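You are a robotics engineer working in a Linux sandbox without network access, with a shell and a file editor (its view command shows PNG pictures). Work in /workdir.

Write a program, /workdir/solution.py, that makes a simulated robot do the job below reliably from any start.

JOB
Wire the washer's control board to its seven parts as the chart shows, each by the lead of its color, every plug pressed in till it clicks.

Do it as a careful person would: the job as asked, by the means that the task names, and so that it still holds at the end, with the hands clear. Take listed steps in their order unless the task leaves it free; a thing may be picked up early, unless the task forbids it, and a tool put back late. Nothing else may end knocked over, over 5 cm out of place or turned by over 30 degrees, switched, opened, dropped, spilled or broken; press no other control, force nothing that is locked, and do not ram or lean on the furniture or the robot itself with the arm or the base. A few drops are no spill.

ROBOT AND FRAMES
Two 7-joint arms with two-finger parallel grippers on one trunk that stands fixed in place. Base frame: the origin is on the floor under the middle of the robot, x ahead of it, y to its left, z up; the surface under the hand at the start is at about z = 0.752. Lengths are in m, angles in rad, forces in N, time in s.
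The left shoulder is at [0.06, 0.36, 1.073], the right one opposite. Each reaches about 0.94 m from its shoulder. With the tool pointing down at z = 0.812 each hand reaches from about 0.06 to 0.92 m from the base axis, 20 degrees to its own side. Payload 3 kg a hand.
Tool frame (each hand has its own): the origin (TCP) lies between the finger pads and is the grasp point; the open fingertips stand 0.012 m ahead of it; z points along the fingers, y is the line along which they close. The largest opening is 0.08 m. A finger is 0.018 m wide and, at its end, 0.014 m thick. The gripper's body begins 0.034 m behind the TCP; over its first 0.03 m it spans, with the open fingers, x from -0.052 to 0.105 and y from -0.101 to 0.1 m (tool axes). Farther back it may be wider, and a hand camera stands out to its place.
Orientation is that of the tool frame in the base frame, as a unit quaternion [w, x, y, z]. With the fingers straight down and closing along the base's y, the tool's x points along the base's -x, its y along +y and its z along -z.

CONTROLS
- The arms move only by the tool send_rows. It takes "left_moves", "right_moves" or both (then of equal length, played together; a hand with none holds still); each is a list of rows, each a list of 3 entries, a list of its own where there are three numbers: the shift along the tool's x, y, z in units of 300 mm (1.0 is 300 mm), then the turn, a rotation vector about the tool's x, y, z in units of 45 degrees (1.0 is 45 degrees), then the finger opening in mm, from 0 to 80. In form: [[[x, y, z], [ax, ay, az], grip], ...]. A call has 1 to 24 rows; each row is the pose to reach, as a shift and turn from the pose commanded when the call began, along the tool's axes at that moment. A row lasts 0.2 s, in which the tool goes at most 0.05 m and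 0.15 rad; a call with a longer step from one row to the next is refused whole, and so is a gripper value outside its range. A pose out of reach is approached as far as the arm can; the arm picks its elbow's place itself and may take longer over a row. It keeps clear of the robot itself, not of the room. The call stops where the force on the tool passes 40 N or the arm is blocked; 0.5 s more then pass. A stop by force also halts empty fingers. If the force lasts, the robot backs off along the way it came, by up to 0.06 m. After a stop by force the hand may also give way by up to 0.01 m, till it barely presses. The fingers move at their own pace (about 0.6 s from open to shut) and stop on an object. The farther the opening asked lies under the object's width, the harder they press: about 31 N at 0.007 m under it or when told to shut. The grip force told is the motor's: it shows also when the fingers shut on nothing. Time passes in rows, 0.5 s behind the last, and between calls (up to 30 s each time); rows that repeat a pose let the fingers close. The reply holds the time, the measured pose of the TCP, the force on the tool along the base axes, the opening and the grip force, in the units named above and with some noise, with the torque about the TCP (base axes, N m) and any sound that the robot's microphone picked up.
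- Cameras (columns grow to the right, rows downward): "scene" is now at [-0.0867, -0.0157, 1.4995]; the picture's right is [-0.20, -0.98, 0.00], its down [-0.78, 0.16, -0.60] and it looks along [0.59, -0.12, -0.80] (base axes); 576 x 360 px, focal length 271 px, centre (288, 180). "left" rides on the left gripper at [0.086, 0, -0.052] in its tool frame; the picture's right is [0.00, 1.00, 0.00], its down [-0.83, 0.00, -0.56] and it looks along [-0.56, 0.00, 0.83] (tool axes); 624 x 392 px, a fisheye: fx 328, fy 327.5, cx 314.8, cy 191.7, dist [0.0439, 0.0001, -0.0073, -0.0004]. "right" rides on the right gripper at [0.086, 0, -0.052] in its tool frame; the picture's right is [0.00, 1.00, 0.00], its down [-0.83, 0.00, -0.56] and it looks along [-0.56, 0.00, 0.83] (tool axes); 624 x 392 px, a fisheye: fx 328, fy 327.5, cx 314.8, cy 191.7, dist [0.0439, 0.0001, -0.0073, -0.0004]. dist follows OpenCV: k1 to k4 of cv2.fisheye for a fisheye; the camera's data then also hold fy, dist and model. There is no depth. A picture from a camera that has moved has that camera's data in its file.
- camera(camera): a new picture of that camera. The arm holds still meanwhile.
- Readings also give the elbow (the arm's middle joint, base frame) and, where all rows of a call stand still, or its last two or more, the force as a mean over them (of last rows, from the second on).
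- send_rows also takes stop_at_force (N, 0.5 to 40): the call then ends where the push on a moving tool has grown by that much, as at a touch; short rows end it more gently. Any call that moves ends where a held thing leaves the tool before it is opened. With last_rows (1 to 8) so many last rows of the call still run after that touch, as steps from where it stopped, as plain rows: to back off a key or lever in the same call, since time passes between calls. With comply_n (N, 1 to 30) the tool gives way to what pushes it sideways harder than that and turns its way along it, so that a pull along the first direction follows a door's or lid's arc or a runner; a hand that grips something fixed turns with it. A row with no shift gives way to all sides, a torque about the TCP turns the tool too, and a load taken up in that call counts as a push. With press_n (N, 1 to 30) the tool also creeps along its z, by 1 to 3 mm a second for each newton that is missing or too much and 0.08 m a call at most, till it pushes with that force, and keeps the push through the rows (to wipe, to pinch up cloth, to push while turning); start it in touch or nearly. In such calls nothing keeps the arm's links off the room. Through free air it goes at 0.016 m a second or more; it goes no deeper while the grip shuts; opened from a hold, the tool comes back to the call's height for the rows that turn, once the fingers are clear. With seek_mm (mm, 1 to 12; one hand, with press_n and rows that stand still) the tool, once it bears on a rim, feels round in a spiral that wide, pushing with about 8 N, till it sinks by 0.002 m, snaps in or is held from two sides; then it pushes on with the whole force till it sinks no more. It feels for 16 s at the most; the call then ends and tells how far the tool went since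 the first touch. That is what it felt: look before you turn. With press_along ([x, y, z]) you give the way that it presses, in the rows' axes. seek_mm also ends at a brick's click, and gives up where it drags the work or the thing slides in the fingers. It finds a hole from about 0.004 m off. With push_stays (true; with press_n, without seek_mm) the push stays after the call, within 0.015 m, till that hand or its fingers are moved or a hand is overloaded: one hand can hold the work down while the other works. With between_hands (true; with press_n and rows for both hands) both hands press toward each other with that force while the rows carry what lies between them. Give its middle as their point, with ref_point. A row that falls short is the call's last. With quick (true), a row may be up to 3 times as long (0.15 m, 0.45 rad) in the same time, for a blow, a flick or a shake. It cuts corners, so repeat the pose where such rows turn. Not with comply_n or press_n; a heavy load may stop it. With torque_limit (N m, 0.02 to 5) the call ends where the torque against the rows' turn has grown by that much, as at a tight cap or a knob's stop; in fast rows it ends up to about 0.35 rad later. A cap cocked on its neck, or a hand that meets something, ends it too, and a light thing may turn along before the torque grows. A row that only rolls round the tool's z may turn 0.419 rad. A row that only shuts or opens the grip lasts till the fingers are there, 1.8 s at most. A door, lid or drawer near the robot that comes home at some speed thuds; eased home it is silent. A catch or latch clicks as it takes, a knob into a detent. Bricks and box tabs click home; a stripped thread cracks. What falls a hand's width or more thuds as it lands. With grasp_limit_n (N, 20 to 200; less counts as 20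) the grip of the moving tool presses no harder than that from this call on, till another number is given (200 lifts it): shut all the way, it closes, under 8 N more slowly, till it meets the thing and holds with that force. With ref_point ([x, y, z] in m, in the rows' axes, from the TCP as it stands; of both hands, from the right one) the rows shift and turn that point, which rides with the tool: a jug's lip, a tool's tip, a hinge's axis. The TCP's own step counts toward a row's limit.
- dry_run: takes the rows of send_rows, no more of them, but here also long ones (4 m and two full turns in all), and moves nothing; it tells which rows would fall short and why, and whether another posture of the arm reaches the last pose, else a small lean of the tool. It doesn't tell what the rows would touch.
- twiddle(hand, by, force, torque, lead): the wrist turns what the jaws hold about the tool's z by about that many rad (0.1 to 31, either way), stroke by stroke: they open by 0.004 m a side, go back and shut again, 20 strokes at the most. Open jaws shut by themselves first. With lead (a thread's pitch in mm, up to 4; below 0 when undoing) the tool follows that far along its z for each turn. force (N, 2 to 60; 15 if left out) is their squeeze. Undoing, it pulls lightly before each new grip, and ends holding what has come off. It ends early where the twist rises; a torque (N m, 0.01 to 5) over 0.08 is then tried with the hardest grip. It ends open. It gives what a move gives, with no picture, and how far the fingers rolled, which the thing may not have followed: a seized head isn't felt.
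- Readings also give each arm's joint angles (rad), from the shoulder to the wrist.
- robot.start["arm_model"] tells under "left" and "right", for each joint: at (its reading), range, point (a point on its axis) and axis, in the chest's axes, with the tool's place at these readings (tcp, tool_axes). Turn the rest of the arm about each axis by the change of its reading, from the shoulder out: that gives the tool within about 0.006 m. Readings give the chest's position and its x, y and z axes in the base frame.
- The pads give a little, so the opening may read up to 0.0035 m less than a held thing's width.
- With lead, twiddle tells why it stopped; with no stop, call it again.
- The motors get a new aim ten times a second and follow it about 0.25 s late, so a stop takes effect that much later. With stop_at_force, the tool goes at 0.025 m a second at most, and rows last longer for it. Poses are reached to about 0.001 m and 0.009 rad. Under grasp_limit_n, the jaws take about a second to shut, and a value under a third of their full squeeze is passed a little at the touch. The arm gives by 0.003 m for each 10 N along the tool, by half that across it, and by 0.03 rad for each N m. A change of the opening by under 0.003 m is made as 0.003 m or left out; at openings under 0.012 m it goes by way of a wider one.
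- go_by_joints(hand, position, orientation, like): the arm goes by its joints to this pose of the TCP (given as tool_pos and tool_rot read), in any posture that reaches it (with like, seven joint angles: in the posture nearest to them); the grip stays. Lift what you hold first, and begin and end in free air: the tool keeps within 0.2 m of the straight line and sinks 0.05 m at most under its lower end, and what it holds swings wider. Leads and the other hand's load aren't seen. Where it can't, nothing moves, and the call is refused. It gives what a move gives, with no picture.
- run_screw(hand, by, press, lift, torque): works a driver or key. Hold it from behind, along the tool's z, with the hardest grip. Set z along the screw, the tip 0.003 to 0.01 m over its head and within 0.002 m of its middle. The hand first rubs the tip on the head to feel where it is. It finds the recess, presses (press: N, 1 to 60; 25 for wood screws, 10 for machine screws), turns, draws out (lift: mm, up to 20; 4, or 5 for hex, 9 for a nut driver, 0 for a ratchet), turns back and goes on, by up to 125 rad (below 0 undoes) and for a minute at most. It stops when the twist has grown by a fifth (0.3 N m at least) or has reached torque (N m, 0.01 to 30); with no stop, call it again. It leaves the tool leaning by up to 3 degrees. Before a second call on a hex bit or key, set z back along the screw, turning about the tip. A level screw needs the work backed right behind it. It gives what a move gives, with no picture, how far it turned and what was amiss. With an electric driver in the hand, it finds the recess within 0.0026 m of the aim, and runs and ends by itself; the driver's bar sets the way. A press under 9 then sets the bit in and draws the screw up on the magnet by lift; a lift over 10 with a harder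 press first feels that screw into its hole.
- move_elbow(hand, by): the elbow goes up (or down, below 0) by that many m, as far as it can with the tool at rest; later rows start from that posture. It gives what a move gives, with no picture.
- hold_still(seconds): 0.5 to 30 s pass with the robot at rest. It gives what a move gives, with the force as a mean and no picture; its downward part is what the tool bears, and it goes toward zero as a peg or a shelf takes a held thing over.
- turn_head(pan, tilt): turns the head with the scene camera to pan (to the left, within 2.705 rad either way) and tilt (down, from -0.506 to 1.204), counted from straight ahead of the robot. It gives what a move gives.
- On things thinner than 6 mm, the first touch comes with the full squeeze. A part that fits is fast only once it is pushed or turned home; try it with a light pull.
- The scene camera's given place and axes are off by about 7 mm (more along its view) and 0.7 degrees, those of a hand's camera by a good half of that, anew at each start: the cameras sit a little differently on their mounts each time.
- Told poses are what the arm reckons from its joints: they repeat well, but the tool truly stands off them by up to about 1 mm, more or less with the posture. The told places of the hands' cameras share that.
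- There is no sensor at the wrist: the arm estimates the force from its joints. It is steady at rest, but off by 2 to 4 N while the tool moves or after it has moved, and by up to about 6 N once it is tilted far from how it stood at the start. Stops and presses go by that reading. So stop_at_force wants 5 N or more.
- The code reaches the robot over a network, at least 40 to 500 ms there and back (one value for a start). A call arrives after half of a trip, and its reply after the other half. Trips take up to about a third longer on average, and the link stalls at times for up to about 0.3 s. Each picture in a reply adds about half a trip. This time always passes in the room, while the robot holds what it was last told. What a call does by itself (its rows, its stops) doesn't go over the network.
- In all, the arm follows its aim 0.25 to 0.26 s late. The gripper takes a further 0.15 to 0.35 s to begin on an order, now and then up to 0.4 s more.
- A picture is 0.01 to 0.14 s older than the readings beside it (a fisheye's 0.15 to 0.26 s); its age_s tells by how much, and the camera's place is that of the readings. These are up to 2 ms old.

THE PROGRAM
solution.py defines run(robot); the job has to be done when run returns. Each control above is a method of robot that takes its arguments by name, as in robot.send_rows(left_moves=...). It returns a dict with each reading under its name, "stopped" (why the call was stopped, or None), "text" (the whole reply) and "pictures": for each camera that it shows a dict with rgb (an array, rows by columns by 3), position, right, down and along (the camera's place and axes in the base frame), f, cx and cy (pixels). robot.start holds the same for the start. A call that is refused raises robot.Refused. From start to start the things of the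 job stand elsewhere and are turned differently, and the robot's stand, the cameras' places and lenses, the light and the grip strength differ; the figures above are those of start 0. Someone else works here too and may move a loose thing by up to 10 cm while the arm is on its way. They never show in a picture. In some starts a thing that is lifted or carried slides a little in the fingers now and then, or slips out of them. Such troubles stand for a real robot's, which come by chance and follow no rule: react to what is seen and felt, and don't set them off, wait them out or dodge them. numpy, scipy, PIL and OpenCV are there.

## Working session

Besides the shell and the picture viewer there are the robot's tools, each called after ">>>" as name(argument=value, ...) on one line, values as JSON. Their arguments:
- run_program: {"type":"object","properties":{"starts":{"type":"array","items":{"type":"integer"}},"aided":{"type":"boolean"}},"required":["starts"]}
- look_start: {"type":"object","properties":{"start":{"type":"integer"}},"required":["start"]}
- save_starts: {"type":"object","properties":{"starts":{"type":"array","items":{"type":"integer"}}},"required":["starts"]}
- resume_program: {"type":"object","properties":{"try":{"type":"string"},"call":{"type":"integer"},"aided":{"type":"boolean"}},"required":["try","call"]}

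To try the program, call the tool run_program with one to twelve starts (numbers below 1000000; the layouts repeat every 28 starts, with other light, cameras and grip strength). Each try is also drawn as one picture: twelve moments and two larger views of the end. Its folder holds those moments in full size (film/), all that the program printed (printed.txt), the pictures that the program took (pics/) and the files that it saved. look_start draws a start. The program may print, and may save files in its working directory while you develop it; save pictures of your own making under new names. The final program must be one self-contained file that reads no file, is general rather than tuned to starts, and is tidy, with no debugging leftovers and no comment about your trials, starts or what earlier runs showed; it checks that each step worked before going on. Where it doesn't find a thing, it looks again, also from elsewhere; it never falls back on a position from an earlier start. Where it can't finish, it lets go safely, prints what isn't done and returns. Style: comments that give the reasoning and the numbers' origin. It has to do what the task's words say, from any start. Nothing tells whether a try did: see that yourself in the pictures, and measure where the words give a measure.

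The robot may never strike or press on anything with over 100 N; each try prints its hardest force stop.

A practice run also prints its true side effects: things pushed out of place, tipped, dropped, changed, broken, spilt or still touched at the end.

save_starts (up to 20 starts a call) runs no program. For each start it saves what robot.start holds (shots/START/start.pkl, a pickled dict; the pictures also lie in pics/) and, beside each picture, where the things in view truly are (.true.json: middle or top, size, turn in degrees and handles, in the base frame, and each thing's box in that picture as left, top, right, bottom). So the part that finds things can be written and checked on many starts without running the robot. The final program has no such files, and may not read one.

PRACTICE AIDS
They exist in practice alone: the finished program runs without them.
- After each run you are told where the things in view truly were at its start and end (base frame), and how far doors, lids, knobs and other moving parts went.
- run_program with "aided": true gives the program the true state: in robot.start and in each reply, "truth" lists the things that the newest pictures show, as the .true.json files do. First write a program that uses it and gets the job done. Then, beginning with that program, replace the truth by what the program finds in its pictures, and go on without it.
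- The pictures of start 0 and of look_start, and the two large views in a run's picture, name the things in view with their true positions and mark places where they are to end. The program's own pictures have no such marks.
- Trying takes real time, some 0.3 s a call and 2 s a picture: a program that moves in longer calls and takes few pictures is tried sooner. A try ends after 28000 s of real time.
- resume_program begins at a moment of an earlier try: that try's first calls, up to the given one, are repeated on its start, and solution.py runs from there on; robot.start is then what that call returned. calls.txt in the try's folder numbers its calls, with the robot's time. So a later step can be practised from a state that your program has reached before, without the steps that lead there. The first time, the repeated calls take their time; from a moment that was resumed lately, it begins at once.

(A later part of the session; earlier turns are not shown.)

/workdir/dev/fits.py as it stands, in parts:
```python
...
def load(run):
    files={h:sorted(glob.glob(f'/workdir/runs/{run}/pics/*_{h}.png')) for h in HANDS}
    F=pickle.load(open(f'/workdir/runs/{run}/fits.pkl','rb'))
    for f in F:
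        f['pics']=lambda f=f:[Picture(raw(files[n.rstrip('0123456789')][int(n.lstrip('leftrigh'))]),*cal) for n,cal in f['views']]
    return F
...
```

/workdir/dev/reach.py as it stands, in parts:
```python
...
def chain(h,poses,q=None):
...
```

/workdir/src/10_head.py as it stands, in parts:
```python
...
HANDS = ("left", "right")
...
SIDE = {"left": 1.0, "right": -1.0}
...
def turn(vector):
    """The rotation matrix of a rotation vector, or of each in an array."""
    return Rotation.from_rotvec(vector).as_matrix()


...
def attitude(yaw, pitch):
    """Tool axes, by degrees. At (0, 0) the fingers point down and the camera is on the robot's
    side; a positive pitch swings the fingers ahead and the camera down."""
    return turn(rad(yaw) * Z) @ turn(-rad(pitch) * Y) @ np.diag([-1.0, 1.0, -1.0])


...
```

```bash
cd /workdir && ls runs | tail -20; cat dev/off.py; sed -n 1,200p runs/014_start4/log.txt | cut -c1-200
```

```text
009_start14
009_start22
009_start23
009_start27
009_start4
009_start7
010_start0
011_start0
012_start0
012_start4
013_start0
013_start4
014_start0
014_start1
014_start2
014_start3
014_start4
014_start5
014_start6
014_start7
# offline loader of the src modules
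import glob,json,sys,time,pickle,os
for f in sorted(glob.glob('/workdir/src/*.py')): exec(compile(open(f).read(),f,'exec'))
np.set_printoptions(precision=4,suppress=True,linewidth=170)
def raw(f):
    d=json.load(open(f[:-4]+'.json')); d['rgb']=cv2.imread(f)[:,:,::-1].copy(); return d
def survey9(s):
    D=f'runs/009_start{s}/pics/'
    panel=find_panel(Picture(raw(D+'000_scene.png')))
    files={h:sorted(glob.glob(D+f'*_{h}.png'))[1:] for h in HANDS}
    views={h:[Picture(raw(f)) for f in files[h][:5]] for h in HANDS}
    panel,mounts,rms=calibrate(views,panel)
    white={h:white_of(views[h][0],panel) for h in HANDS}
    return panel,mounts,rms,white,{h:[Picture(raw(f),mounts[h],white[h]) for f in files[h]] for h in HANDS}
def truth(s):
    out={}
    for c in ['scene','left','right']:
        for t in json.load(open(f'shots/{s%28}/pics/000_{c}.true.json'))['things']:
            if 'plug' in t['name']: out[tuple(t['centre'])]=t['name'].split()[0]
    return out
S9=[4,7,10,11,14,23,27]
def get9(s):
    v,mounts,white=pickle.load(open('/workdir/dev/cal9.pkl','rb'))[s]
    D=f'/workdir/runs/009_start{s}/pics/'
    return Panel(*v),{h:[Picture(raw(f),mounts[h],white[h]) for f in sorted(glob.glob(D+f'*_{h}.png'))[1:]] for h in HANDS}
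def draw(im,pic,pose,sc=1,col=(0,255,255)):
    "im: BGR image scaled by sc, unflipped"
    def box(hx,hy,z0,z1):
        C=np.array([[x,y,z] for x in(-hx,hx) for y in(-hy,hy) for z in(z0,z1)])
        uv=(pic.project(pose.point(C))+.5)*sc-.5
        for i in range(8):
            for b in(1,2,4):
                if not i&b: cv2.line(im,tuple((uv[i]*16).astype(int).tolist()),tuple((uv[i|b]*16).astype(int).tolist()),col,1,cv2.LINE_AA,4)
    box(BODY/2,BODY/2,-BODY_LENGTH,0); box(NOSE_WIDE/2,NOSE_NARROW/2,0,NOSE_LENGTH); box(0,0,-BODY_LENGTH-.008,-BODY_LENGTH)
def crop(pic,pose,size=220,metres=0.07,extra=()):
    c=pose.point([0,0,-.008]); uv=pic.project(c); px=metres*pic.focal[0]/np.linalg.norm(c-pic.place); sc=size/px
    im=cv2.resize(pic.data['rgb'][:,:,::-1].copy(),None,fx=sc,fy=sc,interpolation=cv2.INTER_CUBIC)
    draw(im,pic,pose,sc)
    for e in extra: draw(im,pic,e,sc,(255,0,255))
    return cv2.getRectSubPix(im,(size,size),tuple((uv*sc).tolist()))[::-1,::-1].copy()
def sheet(ims,cols,f='/workdir/v/a.png'):
    ims=list(ims)
    while len(ims)%cols: ims.append(np.zeros_like(ims[0]))
    cv2.imwrite(f,np.vstack([np.hstack(ims[i:i+cols]) for i in range(0,len(ims),cols)]))
def tool_of(pic):
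    st=pickle.load(open('/workdir/shots/0/start.pkl','rb')); q=st['right_tool_rot']
    T=Pose(st['right_tool_pos'],Rotation.from_quat(np.roll(q,-1)).as_matrix()); C=Pose(*Picture(st['pictures']['right']).told)
    return Pose(*pic.told)@(C.inverse()@T)
   0.0 #0 survey
  50.7 #29 calibrate (array([0.3549, 0.0497, 0.7396, 0.0003]), np.float64(0.21818201173130689))
  59.8 #34 lying ('left', 0.08, 0.33) [(-1.0, 'yellow', [0.485, 0.335, 4.771]), (-1.0, 'green', [0.534, 0.329, 4.462]), (-1.0, 'green', [0.575, 0.317, 4.459]), (0.0, 'orange', [0.408, 0.362, 4.771]), 
  59.8 #34 pick left
  59.8 #35 take left yellow [0.4847 0.3353 4.7713]
  70.1 #37    fit take ['left10'] 0.88 start [0.4847 0.3353 4.7713] -> [0.4838 0.336  4.7498]
  75.4 #40    shut left 15.4
  79.8 #41 wire yellow
  79.8 #41 straighten left yellow [0.48 0.27 1.28]
  86.1 #45    fit measure_held ['left11', 'right7'] 0.57 start [0.006  0.0166 0.7854] -> [0.0074 0.0168 0.8276]
  91.5 #48    shut right 10.8
  96.6 #51    shut left 15.9
  99.6 #55    fit measure_held ['left12', 'right8'] 0.52 start [0.    0.016 0.   ] -> [0.0012 0.0159 0.0543]
 102.2 #56 catch right yellow
 110.1 #61    fit catch ['right9', 'right10'] 0.91 start [0.479  0.3437 0.9511 0.     0.     0.    ] -> [ 0.4765  0.3386  0.955   0.0705 -0.0207 -0.0085]
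 110.1 #61    fit catch ['right9', 'right10'] 0.82 start [0.479  0.3437 0.9511 0.7854 0.     0.    ] -> [ 0.4768  0.3388  0.955   1.2869 -0.0219 -0.0202]
 112.2 #63    fit catch ['right9', 'right10', 'right11'] 0.86 start [ 0.4765  0.3386  0.955   0.0705 -0.0207 -0.0085] -> [ 0.4763  0.3385  0.9552  0.0819 -0.0093 -0.0046]
 116.6 #66    shut right 15.9
 116.6 #66 insert left yellow
 124.1 #69    fit measure_held ['left13'] 0.86 start [0.    0.016 0.   ] -> [0.0053 0.0134 0.2512]
 128.0 #71    send_rows ['l'] stopped: stopped in row 7 (left hand): TOUCH heard: None [-0. -1.  1.] [-2.  2.  1.] []
 128.0 #71    play left miss [0.9 0.3 6.2] [-0.     0.002 -0.   ]
 134.2 #72    send_rows ['l'] stopped: stopped in row 8 (left hand): SANK heard: snap [ 1. -1.  0.] [-2.  2.  1.] ['the left tool went since the first touch: [-0.0003, 0.0006, -0.0054]']
 144.5 #77 straighten right yellow [0.4298 0.2657 1.0182]
 149.7 #81    fit measure_held ['left15', 'right13'] 0.42 start [0.0126 0.0099 0.9076] -> [0.0112 0.0088 0.9312]
 155.5 #84    shut left 14.9
 158.3 #86  TROUBLE in straighten : the nose was missed
 158.3 #86 straighten right yellow [0.4298 0.2657 1.0182]
 162.0 #90    fit measure_held ['left16', 'right14'] 0.45 start [0.0112 0.0088 0.9312] -> [0.011  0.009  0.9314]
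 167.4 #93    shut left 14.9
 170.3 #95  TROUBLE in straighten : the nose was missed
 170.3 #95 straighten right yellow [0.4298 0.2657 1.0182]
 174.1 #99    fit measure_held ['left17', 'right15'] 0.44 start [0.011  0.009  0.9314] -> [0.0108 0.0086 0.9817]
 179.4 #102    shut left 14.9
 182.2 #104  TROUBLE in straighten : the nose was missed
 182.2 #104 straighten right yellow [0.4298 0.2657 1.0182]
 185.9 #108    fit measure_held ['left18', 'right16'] 0.45 start [0.0108 0.0086 0.9817] -> [0.0112 0.0094 0.8985]
 191.4 #111    shut left 14.9
 194.4 #113  TROUBLE in straighten : the nose was missed
 194.4 #113 straighten right yellow [0.4298 0.2657 1.0182]
 198.2 #117    fit measure_held ['left19', 'right17'] 0.43 start [0.0112 0.0094 0.8985] -> [0.0117 0.0086 0.9462]
 203.5 #120    shut left 10.8
 209.1 #123    shut right 15.9
 212.0 #127    fit measure_held ['left20', 'right18'] 0.53 start [0.    0.016 0.   ] -> [-0.0001  0.0155 -0.07  ]
 214.8 #128 insert right yellow
 224.1 #132    fit measure_held ['right19'] 0.85 start [0.    0.016 0.   ] -> [0.0036 0.0142 0.1392]
 227.8 #134    send_rows ['r'] stopped: stopped in row 6 (right hand): TOUCH heard: None [ 0. -2. -2.] [ 2.  1. -0.] []
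 227.8 #134    play right miss [ 0.3 -0.   7.8] [0.    0.    0.006]
 237.7 #135    send_rows ['r'] stopped: stopped in row 8 (right hand): SANK heard: snap [ 0. -1. -2.] [-0.  1.  2.] ['the right tool went since the first touch: [-0.0005, 0.0, -0.0062]']
 248.1 #141 lying ('left', 0.08, 0.33) [(0.0, 'orange', [0.407, 0.363, 4.769]), (0.0, 'orange', [0.367, 0.33, 4.8]), (0.0, 'green', [0.534, 0.328, 4.456]), (0.0, 'green', [0.575, 0.318, 4.462]), (0.0,
 248.1 #141 pick left
 248.1 #142 take left orange [0.4073 0.3627 4.7691]
 257.6 #144    fit take ['left22'] 0.8 start [0.4073 0.3627 4.7691] -> [0.4073 0.3632 4.7862]
 263.6 #147    shut left 15.4
 268.0 #148 wire orange
 268.0 #148 straighten left orange [0.48 0.27 1.28]
 274.3 #152    fit measure_held ['left23', 'right21'] 0.6 start [0.006  0.0166 0.7854] -> [0.0067 0.0166 0.7892]
 279.7 #155    shut right 10.8
 285.0 #158    shut left 15.9
 288.0 #162    fit measure_held ['left24', 'right22'] 0.54 start [0.    0.016 0.   ] -> [-0.      0.0152 -0.0598]
 290.5 #163 catch right orange
 298.2 #168    fit catch ['right23', 'right24'] 0.92 start [0.4762 0.3375 0.9512 0.     0.     0.    ] -> [ 0.476   0.3405  0.9532 -0.0622 -0.0505 -0.0078]
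 298.2 #168    fit catch ['right23', 'right24'] 0.92 start [0.4762 0.3375 0.9512 0.7854 0.     0.    ] -> [ 0.476   0.3406  0.9532 -0.0619 -0.0487 -0.0068]
 300.3 #170    fit catch ['right23', 'right24', 'right25'] 0.88 start [ 0.476   0.3406  0.9532 -0.0619 -0.0487 -0.0068] -> [ 0.4751  0.3397  0.9535  0.0949 -0.0465  0.0052]
 304.9 #173    shut right 16.2
 304.9 #173 insert left orange
 315.1 #176    fit measure_held ['left25'] 0.85 start [0.    0.016 0.   ] -> [0.004  0.014  0.2647]
 318.9 #178    send_rows ['l'] stopped: stopped in row 6 (left hand): TOUCH heard: None [-1. -2. -1.] [-2.  2. -0.] []
 318.9 #178    play left miss [0.4 0.4 7.6] [-0.006 -0.002  0.002]
 327.8 #179    send_rows ['l'] stopped: stopped in row 8 (left hand): SANK heard: snap [-1. -0. -0.] [-1.  3.  0.] ['the left tool went since the first touch: [0.0004, -0.0002, -0.0069]']
 338.0 #184 straighten right orange [0.4299 0.0797 0.9986]
 343.2 #188    fit measure_held ['left27', 'right27'] 0.59 start [0.0126 0.0099 0.9076] -> [0.0086 0.011  0.8767]
 349.3 #191    shut left 14.9
 352.3 #193  TROUBLE in straighten : the nose was missed
 352.3 #193 straighten right orange [0.4299 0.0797 0.9986]
 356.0 #197    fit measure_held ['left28', 'right28'] 0.6 start [0.0086 0.011  0.8767] -> [0.0086 0.011  0.8727]
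 361.4 #200    shut left 14.9
 364.3 #202  TROUBLE in straighten : the nose was missed
 364.3 #202 straighten right orange [0.4299 0.0797 0.9986]
 368.1 #206    fit measure_held ['left29', 'right29'] 0.58 start [0.0086 0.011  0.8727] -> [0.0088 0.0109 0.853 ]
 373.4 #209    shut left 10.8
 378.9 #212    shut right 15.9
 381.7 #216    fit measure_held ['left30', 'right30'] 0.42 start [0.    0.016 0.   ] -> [-0.0003  0.0157 -0.0686]
 384.3 #217 insert right orange
 393.8 #221    fit measure_held ['right31'] 0.92 start [0.    0.016 0.   ] -> [0.0038 0.0142 0.1973]
 397.5 #223    send_rows ['r'] stopped: stopped in row 6 (right hand): TOUCH heard: None [-1. -0. -2.] [-0.  0.  1.] []
 397.5 #223    play right miss [0.7 0.  9.5] [ 0.    -0.002  0.004]
 400.8 #224    send_rows ['r'] stopped: stopped in row 8 (right hand): SANK heard: snap [-1. -1. -2.] [-1. -0.  2.] ['the right tool went since the first touch: [-0.0001, 0.0001, -0.0082]']
 410.7 #230 lying ('left', 0.08, 0.33) [(-1.0, 'blue', [0.314, 0.331, 4.2]), (-1.0, 'blue', [0.271, 0.355, 4.068]), (0.0, 'green', [0.534, 0.329, 4.461]), (0.0, 'green', [0.575, 0.318, 4.465])]
 410.7 #230 pick left
 410.7 #231 take left blue [0.3144 0.331  4.2001]
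 418.3 #233    fit take ['left32'] 0.92 start [0.3144 0.331  4.2001] -> [0.3145 0.3318 4.2006]
 423.7 #236    shut left 15.4
 427.5 #237 wire blue
 427.5 #237 straighten left blue [0.48 0.27 1.28]
 433.6 #241    fit measure_held ['left33', 'right33'] 0.61 start [0.006  0.0166 0.7854] -> [0.0072 0.0163 0.7391]
 439.0 #244    shut right 10.8
 444.3 #247    shut left 15.9
 447.3 #251    fit measure_held ['left34', 'right34'] 0.58 start [0.    0.016 0.   ] -> [-0.0005  0.0154  0.0924]
 449.8 #252 catch right blue
 457.6 #257    fit catch ['right35', 'right36'] 0.93 start [0.4734 0.3376 0.9456 0.     0.     0.    ] -> [ 0.4746  0.3413  0.9476 -0.0706 -0.0227 -0.0192]
 457.6 #257    fit catch ['right35', 'right36'] 0.93 start [0.4734 0.3376 0.9456 0.7854 0.     0.    ] -> [ 0.474   0.3407  0.9478  0.1019 -0.0374 -0.0034]
 459.9 #259    fit catch ['right35', 'right36', 'right37'] 0.89 start [ 0.474   0.3407  0.9478  0.1019 -0.0374 -0.0034] -> [ 0.4738  0.3403  0.9481  0.1071 -0.0326 -0.0025]
 464.5 #262    shut right 15.9
 464.5 #262 insert left blue
 473.8 #265    fit measure_held ['left35'] 0.93 start [0.    0.016 0.   ] -> [0.0046 0.0128 0.2653]
 478.3 #267    send_rows ['l'] stopped: stopped in row 5 (left hand): TOUCH heard: None [-1.  0.  0.] [-0.  3. -0.] []
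 478.3 #267    play left miss [ 0.5 -0.5 12.4] [-0.002  0.004 -0.004]
 481.9 #268    send_rows ['l'] stopped: stopped in row 8 (left hand): SANK heard: snap [ 0. -1.  1.] [-1.  2.  0.] ['the left tool went since the first touch: [-0.0005, 0.0, -0.0088]']
 492.4 #273 straighten right blue [0.4299 0.0797 1.0182]
 497.6 #277    fit measure_held ['left37', 'right39'] 0.62 start [0.0126 0.0099 0.9076] -> [0.0106 0.0108 0.8713]
 503.0 #280    shut left 14.9
 505.9 #282  TROUBLE in straighten : the nose was missed
 505.9 #282 straighten right blue [0.4299 0.0797 1.0182]
 509.7 #286    fit measure_held ['left38', 'right40'] 0.64 start [0.0106 0.0108 0.8713] -> [0.0098 0.0108 0.8977]
 515.0 #289    shut left 14.9
 517.9 #291  TROUBLE in straighten : the nose was missed
 517.9 #291 straighten right blue [0.4299 0.0797 1.0182]
 521.8 #295    fit measure_held ['left39', 'right41'] 0.65 start [0.0098 0.0108 0.8977] -> [0.0108 0.0113 0.8622]
 527.3 #298    shut left 13.2
 532.6 #301    shut right 15.9
 535.6 #305    fit measure_held ['left40', 'right42'] 0.58 start [0.    0.016 0.   ] -> [-0.0001  0.016   0.003 ]
 538.2 #306 insert right blue
 547.8 #310    fit measure_held ['right43'] 0.92 start [0.    0.016 0.   ] -> [0.0034 0.015  0.2014]
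 551.5 #312    send_rows ['r'] stopped: stopped in row 5 (right hand): TOUCH heard: None [-1. -2. -1.] [1. 0. 1.] []
 551.5 #312    play right miss [ 0.2 -0.  10.2] [ 0.  0. -0.]
 555.1 #313    send_rows ['r'] stopped: stopped in row 8 (right hand): SANK heard: snap [-1. -2. -1.] [0. 2. 2.] ['the right tool went since the first touch: [0.0, -0.0001, -0.009]']
 566.0 #319 lying ('left', 0.08, 0.33) [(0.0, 'green', [0.534, 0.329, 4.45]), (0.0, 'green', [0.574, 0.317, 4.455])]
 566.0 #319 pick left
 566.0 #320 take left green [0.5335 0.3287 4.4504]
 573.4 #322    fit take ['left42'] 0.9 start [0.5335 0.3287 4.4504] -> [0.534  0.3292 4.4493]
 579.6 #325    shut left 15.9
 583.6 #326 wire green
 583.6 #326 straighten left green [0.48 0.27 1.28]
 589.8 #330    fit measure_held ['left43', 'right45'] 0.58 start [0.006  0.0166 0.7854] -> [0.0059 0.0144 0.7922]
 595.2 #333    shut right 10.8
 600.3 #336    shut left 15.9
 603.5 #340    fit measure_held ['left44', 'right46'] 0.55 start [0.    0.016 0.   ] -> [-0.      0.0165  0.0722]
 606.0 #341 catch right green
 613.7 #346    fit catch ['right47', 'right48'] 0.91 start [0.4818 0.3381 0.9492 0.     0.     0.    ] -> [ 0.4833  0.3412  0.9511 -0.0595 -0.0622  0.002 ]
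 613.7 #346    fit catch ['right47', 'right48'] 0.91 start [0.4818 0.3381 0.9492 0.7854 0.     0.    ] -> [ 0.4833  0.3411  0.9512  1.5086 -0.0668  0.0043]
 616.0 #348    fit catch ['right47', 'right48', 'right49'] 0.9 start [ 0.4833  0.3412  0.9511 -0.0595 -0.0622  0.002 ] -> [ 0.4833  0.3418  0.9512 -0.0668 -0.0224 -0.0065]
 620.9 #351    shut right 15.9
 620.9 #351 insert left green
 631.8 #354    fit measure_held ['left45'] 0.92 start [0.    0.016 0.   ] -> [0.0038 0.0139 0.2589]
 635.5 #356    send_rows ['l'] stopped: stopped in row 6 (left hand): TOUCH heard: None [-1. -1.  0.] [0. 2. 2.] []
 635.5 #356    play left miss [ 0.5 -0.   7.6] [ 0.002  0.    -0.002]
 642.1 #357    send_rows ['l'] stopped: stopped in row 8 (left hand): SANK heard: None [-1. -3. -0.] [0. 2. 1.] ['the left tool went since the first touch: [-0.0006, 0.0012, -0.0047]']
 645.0 #359  TROUBLE in insert : no click
 645.0 #359 insert left green
 646.2 #361    fit measure_held ['left47'] 0.92 start [0.    0.016 0.   ] -> [0.0039 0.0138 0.2783]
 649.9 #363    send_rows ['l'] stopped: stopped in row 5 (left hand): TOUCH heard: None [-1. -1. -1.] [0. 2. 1.] []
 649.9 #363    play left miss [ 0.8 -0.7 11.3] [ 0.006 -0.002 -0.002]
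 653.4 #364    send_rows ['l'] stopped: stopped in row 8 (left hand): SANK heard: snap [-0. -0. -0.] [0. 3. 1.] ['the left tool went since the first touch: [-0.0005, 0.0003, -0.0078]']
 663.4 #369 straighten right green [ 0.4299 -0.0463  0.9986]
 668.7 #373    fit measure_held ['left49', 'right51'] 0.55 start [0.0126 0.0099 0.9076] -> [0.011  0.0095 0.8504]
 674.1 #376    shut left 13.5
 679.6 #379    shut right 15.9
 682.5 #383    fit measure_held ['left50', 'right52'] 0.56 start [0.    0.016 0.   ] -> [-0.0007  0.0162  0.0658]
 685.1 #384 insert right green
 694.7 #388    fit measure_held ['right53'] 0.76 start [0.    0.016 0.   ] -> [-0.0004  0.0156 -0.1108]
 698.1 #390    send_rows ['r'] stopped: stopped in row 4 (right hand): TOUCH heard: None [ 1. -0. -0.] [ 0. -1.  3.] []
 698.1 #390    play right miss [-0.4  0.2 16.2] [-0.002 -0.004 -0.004]
 715.5 #391    send_rows ['r'] stopped: None heard: None [ 1. -1. -1.] [5. 7. 7.] ['the right tool went since the first touch: [0.0007, -0.0008, -0.0075]']
 717.9 #393  TROUBLE in insert : no click
 717.9 #393 insert right green
 719.1 #395    fit measure_held ['right55'] 0.75 start [0.    0.016 0.   ] -> [ 0.0007  0.0135 -0.1797]
 722.4 #397    send_rows ['r'] stopped: stopped in row 3 (right hand): TOUCH heard: None [ 1. -0. -1.] [2. 0. 4.] []
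 722.4 #397    play right miss [ 1.5  0.2 17.3] [-0.004 -0.    -0.004]
 739.8 #398    send_rows ['r'] stopped: None heard: None [ 0. -1. -1.] [ 3.  1. 10.] ['the right tool went since the first touch: [0.0016, 0.0051, -0.0037]']
 742.0 #400    play right miss [-0.8 -1.  -4.4] [-0.002  0.002 -0.   ] [1.3, 1.7, 2.5] [-0.127, 0.585, 0.796, 2.093, -0.634, 0.735, 1.091] the right hand fell short by 0.005 m and 0.00 rad
 742.0 #400  TROUBLE in insert : no click
 742.0 #400 insert right green
 743.1 #402    fit measure_held ['right57'] 0.73 start [0.    0.016 0.   ] -> [-0.0007  0.0143 -0.0992]
 746.6 #404    send_rows ['r'] stopped: stopped in row 4 (right hand): TOUCH heard: None [ 0. -0. -1.] [1. 1. 3.] []
 746.6 #404    play right miss [ 0.9  0.3 16.4] [0.    0.    0.002]
 762.5 #405    send_rows ['r'] stopped: stopped in row 8 (right hand): SANK heard: None [ 0. -0. -0.] [1. 1. 7.] ['the right tool went since the first touch: [-0.0012, -0.0016, -0.0129]']
 764.7 #407  TROUBLE in insert : no click
 764.7 #407 insert right green
 765.9 #409    fit measure_held ['right59'] 0.75 start [0.    0.016 0.   ] -> [-0.0006  0.0144 -0.0847]
 769.6 #411    send_rows ['r'] stopped: stopped in row 6 (right hand): TOUCH heard: None [ 1. -0. -0.] [0. 0. 2.] []
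 769.6 #411    play right miss [ 0.2 -0.2  7.5] [-0.     0.002 -0.   ]
 781.5 #412    send_rows ['r'] stopped: stopped in row 8 (right hand): SANK heard: None [ 1. -1. -0.] [-0.  1.  3.] ['the right tool went since the first touch: [-0.0005, 0.0005, -0.0032]']
 783.7 #414  TROUBLE in insert : no click
 783.7 #414 insert right green
 784.9 #416    fit measure_held ['right61'] 0.74 start [0.    0.016 0.   ] -> [-0.0004  0.0139 -0.092 ]
 788.3 #418    send_rows ['r'] stopped: stopped in row 5 (right hand): TOUCH heard: None [ 1. -1. -1.] [-1.  0.  2.] []
 788.3 #418    play right miss [ 0.2  0.1 10.4] [0.    0.    0.006]
 796.6 #419    send_rows ['r'] stopped: stopped in row 8 (right hand): SANK heard: None [ 2. -1. -1.] [ 0. -1.  4.] ['the right tool went since the first touch: [-0.0004, 0.0, -0.0029]']
 798.8 #421  TROUBLE in insert : no click
 798.8 #421 insert right green
 800.0 #423    fit measure_held ['right63'] 0.75 start [0.    0.016 0.   ] -> [ 0.0004  0.014  -0.0936]
 804.1 #425    send_rows ['r'] stopped: stopped in row 7 (right hand): TOUCH heard: None [ 1. -1. -1.] [-0.  2.  1.] []
 804.1 #425    play right miss [-0.1  0.1  4.8] [ 0.    -0.004 -0.006]
 816.0 #426    send_rows ['r'] stopped: stopped in row 8 (right hand): SANK heard: None [ 1. -2. -1.] [-2.  0.  5.] ['the right tool went since the first touch: [-0.0003, 0.0002, -0.0019]']
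 818.1 #428  TROUBLE in insert : no click
 818.1 #428 insert right green
 819.4 #430    fit measure_held ['right65'] 0.77 start [0.    0.016 0.   ] -> [0.0032 0.0124 0.1088]
 823.2 #432    send_rows ['r'] stopped: stopped in row 7 (right hand): TOUCH heard: None [ 1. -2. -1.] [-0.  0.  2.] []
 823.2 #432    play right miss [-0.  -0.2  5.7] [0.002 0.    0.004]
```

```bash
cd /workdir && cat > dev/pics.py <<'EOF'
# pics.py run cols scale name... ; name like right53 or right53:x0,y0,x1,y1 (after flipping)
import sys,glob,cv2,numpy as np
run,cols,sc=sys.argv[1],int(sys.argv[2]),float(sys.argv[3])
files={h:sorted(glob.glob(f'/workdir/runs/{run}/pics/*_{h}.png')) for h in ('left','right','scene')}
ims=[];box=None
for a in sys.argv[4:]:
    if ',' in a: box=[int(x) for x in a.split(',')]; continue
    if a=='all': box=None; continue
    h=a.rstrip('-0123456789'); im=cv2.imread(files[h][int(a[len(h):])])
    if h!='scene': im=im[::-1,::-1].copy()
    if box: im=im[box[1]:box[3],box[0]:box[2]]
    im=cv2.resize(im,None,fx=sc,fy=sc,interpolation=cv2.INTER_CUBIC if sc>=1 else cv2.INTER_AREA)
    cv2.putText(im,a,(3,12),0,0.45,(255,0,255),1); ims.append(im)
H=max(i.shape[0] for i in ims);W=max(i.shape[1] for i in ims)
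ims=[cv2.copyMakeBorder(i,0,H-i.shape[0],0,W-i.shape[1],0) for i in ims]
while len(ims)%cols: ims.append(np.zeros_like(ims[0]))
cv2.imwrite('/workdir/v/a.png',np.vstack([np.hstack(ims[i:i+cols]) for i in range(0,len(ims),cols)]))
EOF
python3 dev/pics.py 014_start4 2 1 right53 right54 right56 right64
```

```text
(no output)
```

View /workdir/v/a.png

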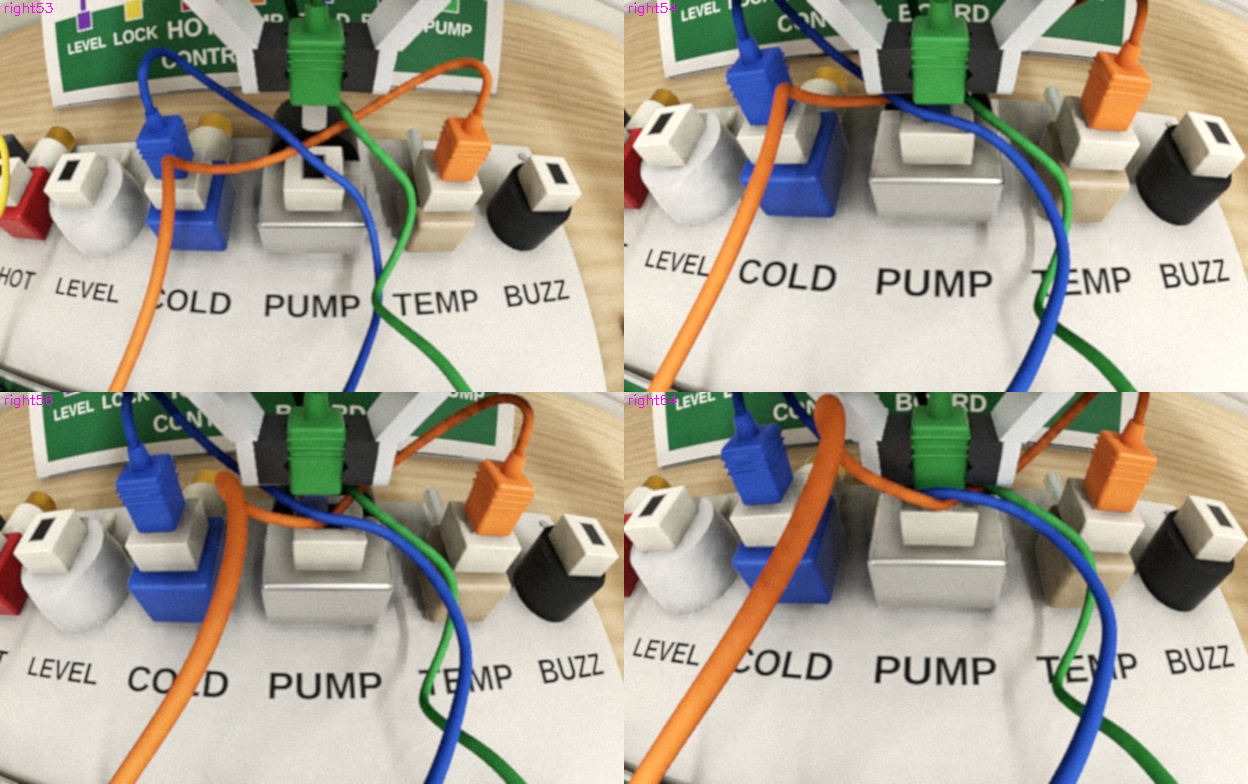

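```bash
cd /workdir && ls runs/014_start3/film | head -20; for s in 0 2 3 5 6; do echo == $s; grep -E "TROUBLE|wire |thud|pop" runs/014_start$s/log.txt | cut -c1-110 | awk '{printf "%s; ", $0}' | sed 's/  */ /g' | cut -c1-1500; echo; done
```

```text
00_0s.png
01_36s.png
02_86s.png
03_126s.png
04_196s.png
05_273s.png
06_438s.png
07_612s.png
08_759s.png
09_893s.png
10_1103s.png
11_1219s.png
== 0
 92.7 #41 wire orange; 180.1 #85 send_rows ['r'] stopped: None heard: thud [ 2. -1. -4.] [-4. -2. -1.] []; 250.5 #113 wire blue; 411.1 #185 wire green; 547.4 #246 TROUBLE in insert : no click; 565.8 #253 TROUBLE in insert : no click; 592.7 #260 TROUBLE in insert : no click; 618.9 #267 TROUBLE in insert : no click; 645.1 #274 TROUBLE in insert : no click; 671.4 #281 TROUBLE in insert : no click; 698.1 #288 TROUBLE in insert : no click; 724.4 #295 TROUBLE in insert : no click; 750.6 #302 TROUBLE in insert : no click; 777.1 #309 TROUBLE in insert : no click; 777.1 #309 TROUBLE in wire : gave up; 

== 2
 82.0 #41 wire yellow; 219.9 #112 wire orange; 351.4 #183 wire blue; 431.4 #228 TROUBLE in straighten : the nose was missed; 497.5 #264 wire green; 614.0 #324 TROUBLE in insert : no click; 654.7 #345 wire red; 795.3 #418 wire black; 911.2 #481 TROUBLE in wire : the left hand fell short by 0.005 m and 0.01 rad; 

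== 3
 69.5 #41 wire orange; 137.6 #86 TROUBLE in straighten : the nose was missed; 147.4 #95 TROUBLE in straighten : the nose was missed; 157.1 #104 TROUBLE in straighten : the nose was missed; 166.9 #113 TROUBLE in straighten : the nose was missed; 176.5 #122 TROUBLE in straighten : the nose was missed; 186.8 #131 TROUBLE in straighten : the nose was missed; 251.6 #169 wire green; 317.8 #214 TROUBLE in straighten : the nose was missed; 327.6 #223 TROUBLE in straighten : the nose was missed; 337.3 #232 TROUBLE in straighten : the nose was missed; 347.1 #241 TROUBLE in straighten : the nose was missed; 393.7 #265 TROUBLE in insert : no click; 416.3 #272 TROUBLE in insert : no click; 480.6 #307 wire blue; 548.4 #352 TROUBLE in straighten : the nose was missed; 558.2 #361 TROUBLE in straighten : the nose was missed; 593.7 #385 TROUBLE in insert : no click; 623.1 #402 TROUBLE in take : something lies in the fingers' way; 623.1 #402 TROUBLE in shift : something lies in the fingers' way; 635.9 #410 TROUBLE in take : something lies in the fingers' way; 635.9 #410 TROUBLE in shift : something lies in the fingers' way; 648.8 #418 TROUBLE in take : something lies in the fingers' way; 648.8 #418 TROUBLE in shift : something lies in the fingers' way; 661.7 #426 TROUBLE in take : something lies in the fingers' way; 661.7 #426 TROUBLE in shift : something lies in the fingers' way; 674.5 #434 TROUBLE in take : something lies in the fingers' way; 674.5 #434 TROUBLE in shift : something lies in th

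== 5
 88.5 #41 wire orange; 214.9 #101 TROUBLE in insert : no click; 253.5 #119 wire yellow; 396.6 #190 wire blue; 538.6 #261 wire green; 661.6 #322 TROUBLE in insert : no click; 686.5 #329 TROUBLE in insert : no click; 711.1 #336 TROUBLE in insert : no click; 733.6 #343 TROUBLE in insert : no click; 758.9 #350 TROUBLE in insert : no click; 774.9 #357 TROUBLE in insert : no click; 800.5 #364 TROUBLE in insert : no click; 822.1 #371 TROUBLE in insert : no click; 847.5 #378 TROUBLE in insert : no click; 873.2 #385 TROUBLE in insert : no click; 873.2 #385 TROUBLE in wire : gave up; 

== 6
 72.6 #41 wire orange; 197.4 #112 wire yellow; 266.6 #157 TROUBLE in straighten : the nose was missed; 328.7 #192 wire blue; 447.7 #263 wire green; 519.5 #308 TROUBLE in straighten : the nose was missed; 569.1 #333 TROUBLE in insert : no click; 591.6 #340 TROUBLE in insert : no click; 614.2 #347 TROUBLE in insert : no click; 637.0 #354 TROUBLE in insert : no click; 659.7 #361 TROUBLE in insert : no click; 682.4 #368 TROUBLE in insert : no click; 705.0 #375 TROUBLE in insert : no click; 717.9 #382 TROUBLE in insert : no click; 741.0 #389 TROUBLE in insert : no click; 741.0 #389 TROUBLE in wire : gave up; 
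```

```bash
cd /workdir && python3 dev/pics.py 014_start3 2 1 left-2 scene-1 && cp v/a.png v/b.png && python3 dev/pics.py 014_start2 2 1 left-2 right-2 && python3 -c "
import cv2,numpy as np
a=cv2.imread('v/a.png');b=cv2.imread('v/b.png');cv2.imwrite('v/a.png',np.vstack([b,a]))"
```

```text
(no output)
```

View /workdir/v/a.png

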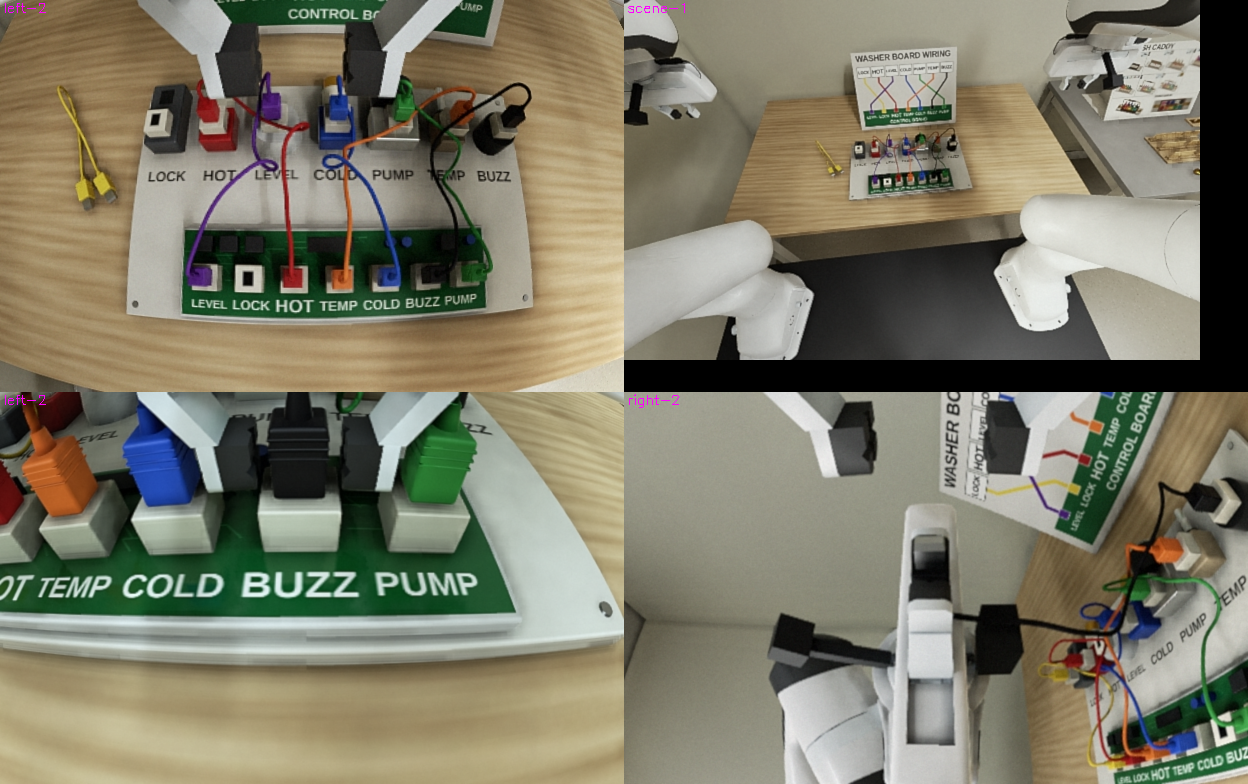

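```bash
cd /workdir && cat dev/reach.py; python3 -c "
import pickle
st=pickle.load(open('shots/0/start.pkl','rb'))
m=st['arm_model']
import pprint
pprint.pprint(m['right'],width=200,compact=True)
"; cat dev/t14.py | head -40
```

```text
exec(open('dev/off.py').read())
ns={}; exec(open('dev/base.py').read(),ns)
st=pickle.load(open('shots/0/start.pkl','rb')); K={h:ns['Kin'](st,h) for h in HANDS}
Q0=np.array([0,-0.4,0,2.5,0,1,0.])
def chain(h,poses,q=None):
    "follow a Cartesian path from the home posture; margin (or -err) at each waypoint"
    k=K[h]; q=Q0.copy() if q is None else q; out=[]
    for p,R in poses:
        p0,R0=k.fk(q)[:2]; w=turn_vector(R@R0.T); n=int(max(np.linalg.norm(p-p0)/.08,np.linalg.norm(w)/.25))+1
        for t in np.arange(1,n+1)/n: q,e,m=k.ik(p0+(p-p0)*t,turn(w*t)@R0,q,6 if t<1 else 30,0.3)
        out.append(round(m,2) if e<.002 else -round(e,3))
    return out,q
{'at': [0.1028, -0.20001, 0.11118, 2.30191, 0.02566, 1.0383, 0.19949],
 'axis': [[0.0, 0.0, 1.0], [-0.1026, 0.9947, 0.0], [-0.1976, -0.0204, 0.9801], [-0.2101, 0.9774, -0.022], [0.8447, 0.1701, -0.5075], [-0.1974, 0.9803, 0.0001], [0.0002, 0.0001, -1.0]],
 'point': [[0.06, -0.36, 0.0], [0.06, -0.36, 0.0], [-0.0024, -0.3664, 0.3097], [0.0765, -0.3491, 0.326], [0.4415, -0.2734, 0.2022], [0.4415, -0.2734, 0.2022], [0.5278, -0.2561, 0.0952]],
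 'range': [[-2.86234, 2.86234], [-1.72788, 1.72788], [-2.86234, 2.86234], [0.10472, 3.03687], [-2.86234, 2.86234], [-0.57596, 3.12414], [-3.64774, 2.07694]],
 'slides': [False, False, False, False, False, False, False],
 'tcp': [0.5278, -0.2561, -0.0048],
 'tool_axes': [[-1.0, 0.0007, -0.0002], [0.0007, 1.0, 0.0001], [0.0002, 0.0001, -1.0]]}
exec(open('dev/off.py').read())
def unbroken(picture, colour, ends):
    middle = np.mean([end[:2] for end in ends], 0)
    span = np.arange(-0.22, 0.22, 0.001)
    rgb = picture.at(level_grid(middle[0] + span, middle[1] + span, TABLE_Z + 0.003))
    wood = cv2.medianBlur(np.uint8(np.minimum(rgb,255)), 41) + 4.0
    change = np.log((rgb + 4) / wood)
    change -= change.mean(-1, keepdims=True) * (0.5 if colour == "black" else 0.85)
    cells = [tuple(np.round((end[:2] - middle + 0.22) * 1000).astype(int)) for end in ends]
    own = np.mean([change[i-2:i+3,j-2:j+3] for i,j in cells],(0,1,2))
    share = change @ own / (own @ own) * ramp(unit(change) @ unit(own), 0.7, 0.9)
    for level in np.arange(0.9,0.0,-0.05):
        lab=cv2.connectedComponents(np.uint8(share>level))[1]
        if lab[cells[0]] and lab[cells[0]]==lab[cells[1]]: return level,share
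    return 0.0,share
ims=[]
for s in S9:
    panel,pics=get9(s); line=''
    for h in HANDS:
        p=pics[h][6]
        for c in (['green','yellow','orange','blue'] if h=='left' else ['black','red','purple']):
            ys=np.arange(.14,.62,.001)*SIDE[h]+panel.origin[1]
            e=[v for sc,v in lying_plugs(p,c,np.arange(.15,1,.001),ys) if sc>.5 and (abs(panel.local(np.r_[v[:2],0])[1])>.225 or panel.local(np.r_[v[:2],0])[0]<-.045)][:2]
            l,sh=unbroken(p,c,e); line+=f' {c[:3]} {l:.2f}'
            sh=sh[110:330,200:420] if h=='left' else sh[110:330,20:240]
            ims.append(np.uint8(np.clip(sh[::-1,::-1],0,1)*255)[20:200:1])
    print(s,line)
sheet(ims,7)
```

```bash
cd /workdir && sed -n '/class Kin/,$p' dev/base.py; cat > dev/t15.py <<'EOF'
exec(open('dev/reach.py').read())
print(st['arm_model']['left']['range'])
for h in HANDS:
    s=SIDE[h]
    for x in (.48,.58):
      for y in (s*.27,s*.1,0):
        p=np.array([x,y+s*.03,1.28]); H=attitude(s*90,-90)
        base=[(np.array([.42,s*.48,1.12]),attitude(0,0)),(p,attitude(s*90,-45)),(p+[0,s*.05,0],H)]
        o,q=chain(h,base); r=[o[-1],q.round(1).tolist()]
        for d in (1,-1):
            o,q2=chain(h,[(p+[0,s*.05,0],H@turn(d*k*np.pi/3*Z)) for k in (1,2,3)]+[(p,H@turn(np.pi*Z))],q); r.append((d,o,q2.round(1).tolist() if min(o)>0 else ''))
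        o,q2=chain(h,[(p,attitude(s*90,0)),(p,attitude(90,0)),(p,attitude(180,0))] if s>0 else [(p,attitude(-90,0)),(p,attitude(0,0)),(p,attitude(90,0)),(p,attitude(180,0))],q); r.append(('P1',o[-1]))
        print(h,x,y,r)
EOF
python3 dev/t15.py; python3 -c "
import json
for s in range(28):
    T=json.load(open(f'shots/{s}/pics/000_scene.true.json'))['things']
    if s==0: print([t for t in T if 'plug' not in t['name']])
"|cut -c1-1500
```

```text
class Kin:
    def __init__(s,start,h):
        m=start['arm_model'][h]; s.at=np.array(m['at']); s.lim=np.array(m['range'])
        s.pt=np.array(m['point'])+start['chest position']; s.ax=np.array(m['axis']); s.ax/=np.linalg.norm(s.ax,axis=1)[:,None]
        s.tcp=np.array(m['tcp'])+start['chest position']; s.R=np.array(m['tool_axes']).T
        s.K=[np.cross(np.eye(3),a) for a in s.ax]
    def fk(s,q):
        R=np.eye(3);t=np.zeros(3);P=[];A=[]
        for i in range(7):
            P.append(R@s.pt[i]+t);A.append(R@s.ax[i])
            d=q[i]-s.at[i];K=s.K[i];Ri=np.eye(3)+np.sin(d)*K+(1-np.cos(d))*K@K
            t=t+R@(s.pt[i]-Ri@s.pt[i]);R=R@Ri
        return R@s.tcp+t,R@s.R,np.array(P),np.array(A)
    def ik(s,p,R,q,n=60,pull=0.0):
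        q=np.array(q,float);mid=s.lim.mean(1);half=(s.lim[:,1]-s.lim[:,0])/2
        for it in range(n):
            p0,R0,P,A=s.fk(q);e=np.r_[p-p0,0.3*Rot.from_matrix(R@R0.T).as_rotvec()]
            J=np.vstack([np.cross(A,p0-P).T,0.3*A.T]);Ji=J.T@np.linalg.inv(J@J.T+1e-4*np.eye(6))
            m=half-abs(q-mid); g=-np.sign(q-mid)*np.clip(0.6-m,0,None)*pull*(it<n-8)
            dq=Ji@e+(np.eye(7)-Ji@J)@g;dq*=min(1,0.3/(abs(dq).max()+1e-9))
            q=np.clip(q+dq,s.lim[:,0],s.lim[:,1])
        return q,np.linalg.norm(e),(half-abs(q-mid)).min()
[[-2.86234, 2.86234], [-1.72788, 1.72788], [-2.86234, 2.86234], [0.10472, 3.03687], [-2.86234, 2.86234], [-0.57596, 3.12414], [-3.64774, 2.07694]]
left 0.48 0.27 [np.float64(0.82), [-0.2, -0.2, -0.3, 2.2, 1.3, 2.0, 1.1], (1, [np.float64(0.82), np.float64(0.82), np.float64(0.82), np.float64(0.75)], [-0.1, -0.3, -0.3, 2.3, 1.3, 1.8, -2.0]), (-1, [np.float64(-0.023), np.float64(-0.332), np.float64(-0.641), np.float64(-0.648)], ''), ('P1', np.float64(-0.012))]
left 0.48 0.1 [np.float64(0.66), [-0.1, -0.4, -0.0, 2.4, 1.5, 1.6, 1.2], (1, [np.float64(0.66), np.float64(0.66), np.float64(0.66), np.float64(0.66)], [0.0, -0.4, 0.0, 2.4, 1.6, 1.5, -2.0]), (-1, [np.float64(-0.036), np.float64(-0.35), np.float64(-0.664), np.float64(-0.664)], ''), ('P1', np.float64(-0.17))]
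left 0.48 0 [np.float64(0.68), [-0.0, -0.4, 0.2, 2.4, 1.7, 1.5, 1.1], (1, [np.float64(0.68), np.float64(0.68), np.float64(0.68), np.float64(0.72)], [-0.0, -0.3, 0.3, 2.3, 1.8, 1.4, -2.0]), (-1, [np.float64(-0.034), np.float64(-0.347), np.float64(-0.66), np.float64(-0.653)], ''), ('P1', np.float64(-0.275))]
left 0.58 0.27 [np.float64(0.93), [-0.2, 0.0, -0.2, 1.9, 1.4, 2.0, 1.1], (1, [np.float64(1.12), np.float64(1.12), np.float64(1.12), np.float64(1.05)], [-0.2, -0.0, -0.1, 2.0, 1.4, 1.9, -2.0]), (-1, [np.float64(-0.035), np.float64(-0.349), np.float64(-0.663), np.float64(-0.664)], ''), ('P1', np.float64(-0.302))]
left 0.58 0.1 [np.float64(0.92), [-0.1, -0.1, 0.0, 2.1, 1.5, 1.6, 1.2], (1, [np.float64(0.97), np.float64(0.97), np.float64(0.97), np.float64(0.97)], [-0.0, -0.1, 0.1, 2.1, 1.6, 1.5, -2.0]), (-1, [np.float64(-0.038), np.float64(-0.351), np.float64(-0.665), np.float64(-0.666)], ''), ('P1', np.float64(-0.441))]
left 0.58 0 [np.float64(0.92), [-0.0, -0.1, 0.2, 2.1, 1.6, 1.4, 1.2], (1, [np.float64(0.98), np.float64(0.98), np.float64(0.98), np.float64(1.02)], [0.0, -0.0, 0.2, 2.0, 1.7, 1.3, -2.0]), (-1, [np.float64(-0.037), np.float64(-0.351), np.float64(-0.665), np.float64(-0.664)], ''), ('P1', np.float64(-0.32))]
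right 0.48 -0.27 [np.float64(0.82), [-0.2, -0.2, -0.3, 2.2, 1.3, 2.0, 1.1], (1, [np.float64(-0.023), np.float64(-0.332), np.float64(-0.641), np.float64(-0.648)], ''), (-1, [np.float64(0.82), np.float64(0.82), np.float64(0.82), np.float64(0.75)], [-0.1, -0.3, -0.3, 2.3, 1.3, 1.8, -2.0]), ('P1', np.float64(0.74))]
right 0.48 -0.1 [np.float64(0.66), [-0.1, -0.4, -0.0, 2.4, 1.5, 1.6, 1.2], (1, [np.float64(-0.036), np.float64(-0.35), np.float64(-0.664), np.float64(-0.665)], ''), (-1, [np.float64(0.66), np.float64(0.66), np.float64(0.66), np.float64(0.66)], [0.0, -0.4, 0.0, 2.4, 1.6, 1.5, -2.0]), ('P1', np.float64(0.93))]
right 0.48 0 [np.float64(0.68), [-0.0, -0.4, 0.2, 2.4, 1.7, 1.5, 1.1], (1, [np.float64(-0.035), np.float64(-0.347), np.float64(-0.66), np.float64(-0.653)], ''), (-1, [np.float64(0.68), np.float64(0.68), np.float64(0.68), np.float64(0.72)], [-0.0, -0.3, 0.3, 2.3, 1.8, 1.4, -2.0]), ('P1', np.float64(1.12))]
right 0.58 -0.27 [np.float64(0.93), [-0.2, 0.0, -0.2, 1.9, 1.4, 2.0, 1.1], (1, [np.float64(-0.035), np.float64(-0.349), np.float64(-0.663), np.float64(-0.664)], ''), (-1, [np.float64(1.12), np.float64(1.12), np.float64(1.12), np.float64(1.05)], [-0.2, -0.0, -0.1, 2.0, 1.4, 1.9, -2.0]), ('P1', np.float64(0.62))]
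right 0.58 -0.1 [np.float64(0.92), [-0.1, -0.1, 0.0, 2.1, 1.5, 1.6, 1.2], (1, [np.float64(-0.038), np.float64(-0.352), np.float64(-0.666), np.float64(-0.666)], ''), (-1, [np.float64(0.97), np.float64(0.97), np.float64(0.97), np.float64(0.97)], [-0.0, -0.1, 0.1, 2.1, 1.6, 1.5, -2.0]), ('P1', np.float64(0.94))]
right 0.58 0 [np.float64(0.92), [-0.0, -0.1, 0.2, 2.1, 1.6, 1.4, 1.2], (1, [np.float64(-0.037), np.float64(-0.351), np.float64(-0.665), np.float64(-0.664)], ''), (-1, [np.float64(0.99), np.float64(0.99), np.float64(0.99), np.float64(1.02)], [0.0, -0.0, 0.2, 2.0, 1.7, 1.3, -2.0]), ('P1', np.float64(1.1))]
[{'name': 'yellow lead', 'centre': [0.547, 0.31, 0.745], 'corners': [[0.542, 0.23, 0.749], [0.582, 0.239, 0.748], [0.552, 0.373, 0.745], [0.522, 0.368, 0.742]], 'top_z': 0.749, 'box': [136, 167, 179, 189]}, {'name': 'red lead', 'centre': [0.578, -0.47, 0.743], 'corners': [[0.596, -0.531, 0.742], [0.624, -0.51, 0.742], [0.556, -0.395, 0.748], [0.52, -0.413, 0.748]], 'top_z': 0.748, 'box': [350, 128, 379, 150]}, {'name': 'purple lead', 'centre': [0.377, -0.509, 0.743], 'corners': [[0.371, -0.574, 0.742], [0.4, -0.57, 0.742], [0.387, -0.429, 0.748], [0.345, -0.435, 0.748]], 'top_z': 0.748, 'box': [376, 168, 416, 187]}, {'name': 'blue lead', 'centre': [0.355, 0.284, 0.743], 'corners': [[0.358, 0.205, 0.748], [0.398, 0.217, 0.748], [0.351, 0.35, 0.742], [0.321, 0.337, 0.742]], 'top_z': 0.748, 'box': [138, 210, 187, 241]}, {'name': 'green lead', 'centre': [0.725, 0.278, 0.743], 'corners': [[0.705, 0.2, 0.748], [0.769, 0.325, 0.742], [0.74, 0.341, 0.742], [0.668, 0.221, 0.748]], 'top_z': 0.748, 'box': [151, 134, 188, 149]}, {'name': 'orange lead', 'centre': [0.521, 0.31, 0.744], 'corners': [[0.511, 0.228, 0.748], [0.561, 0.36, 0.742], [0.532, 0.371, 0.745], [0.47, 0.25, 0.748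]], 'top_z': 0.748, 'box': [137, 177, 180, 194]}]
```

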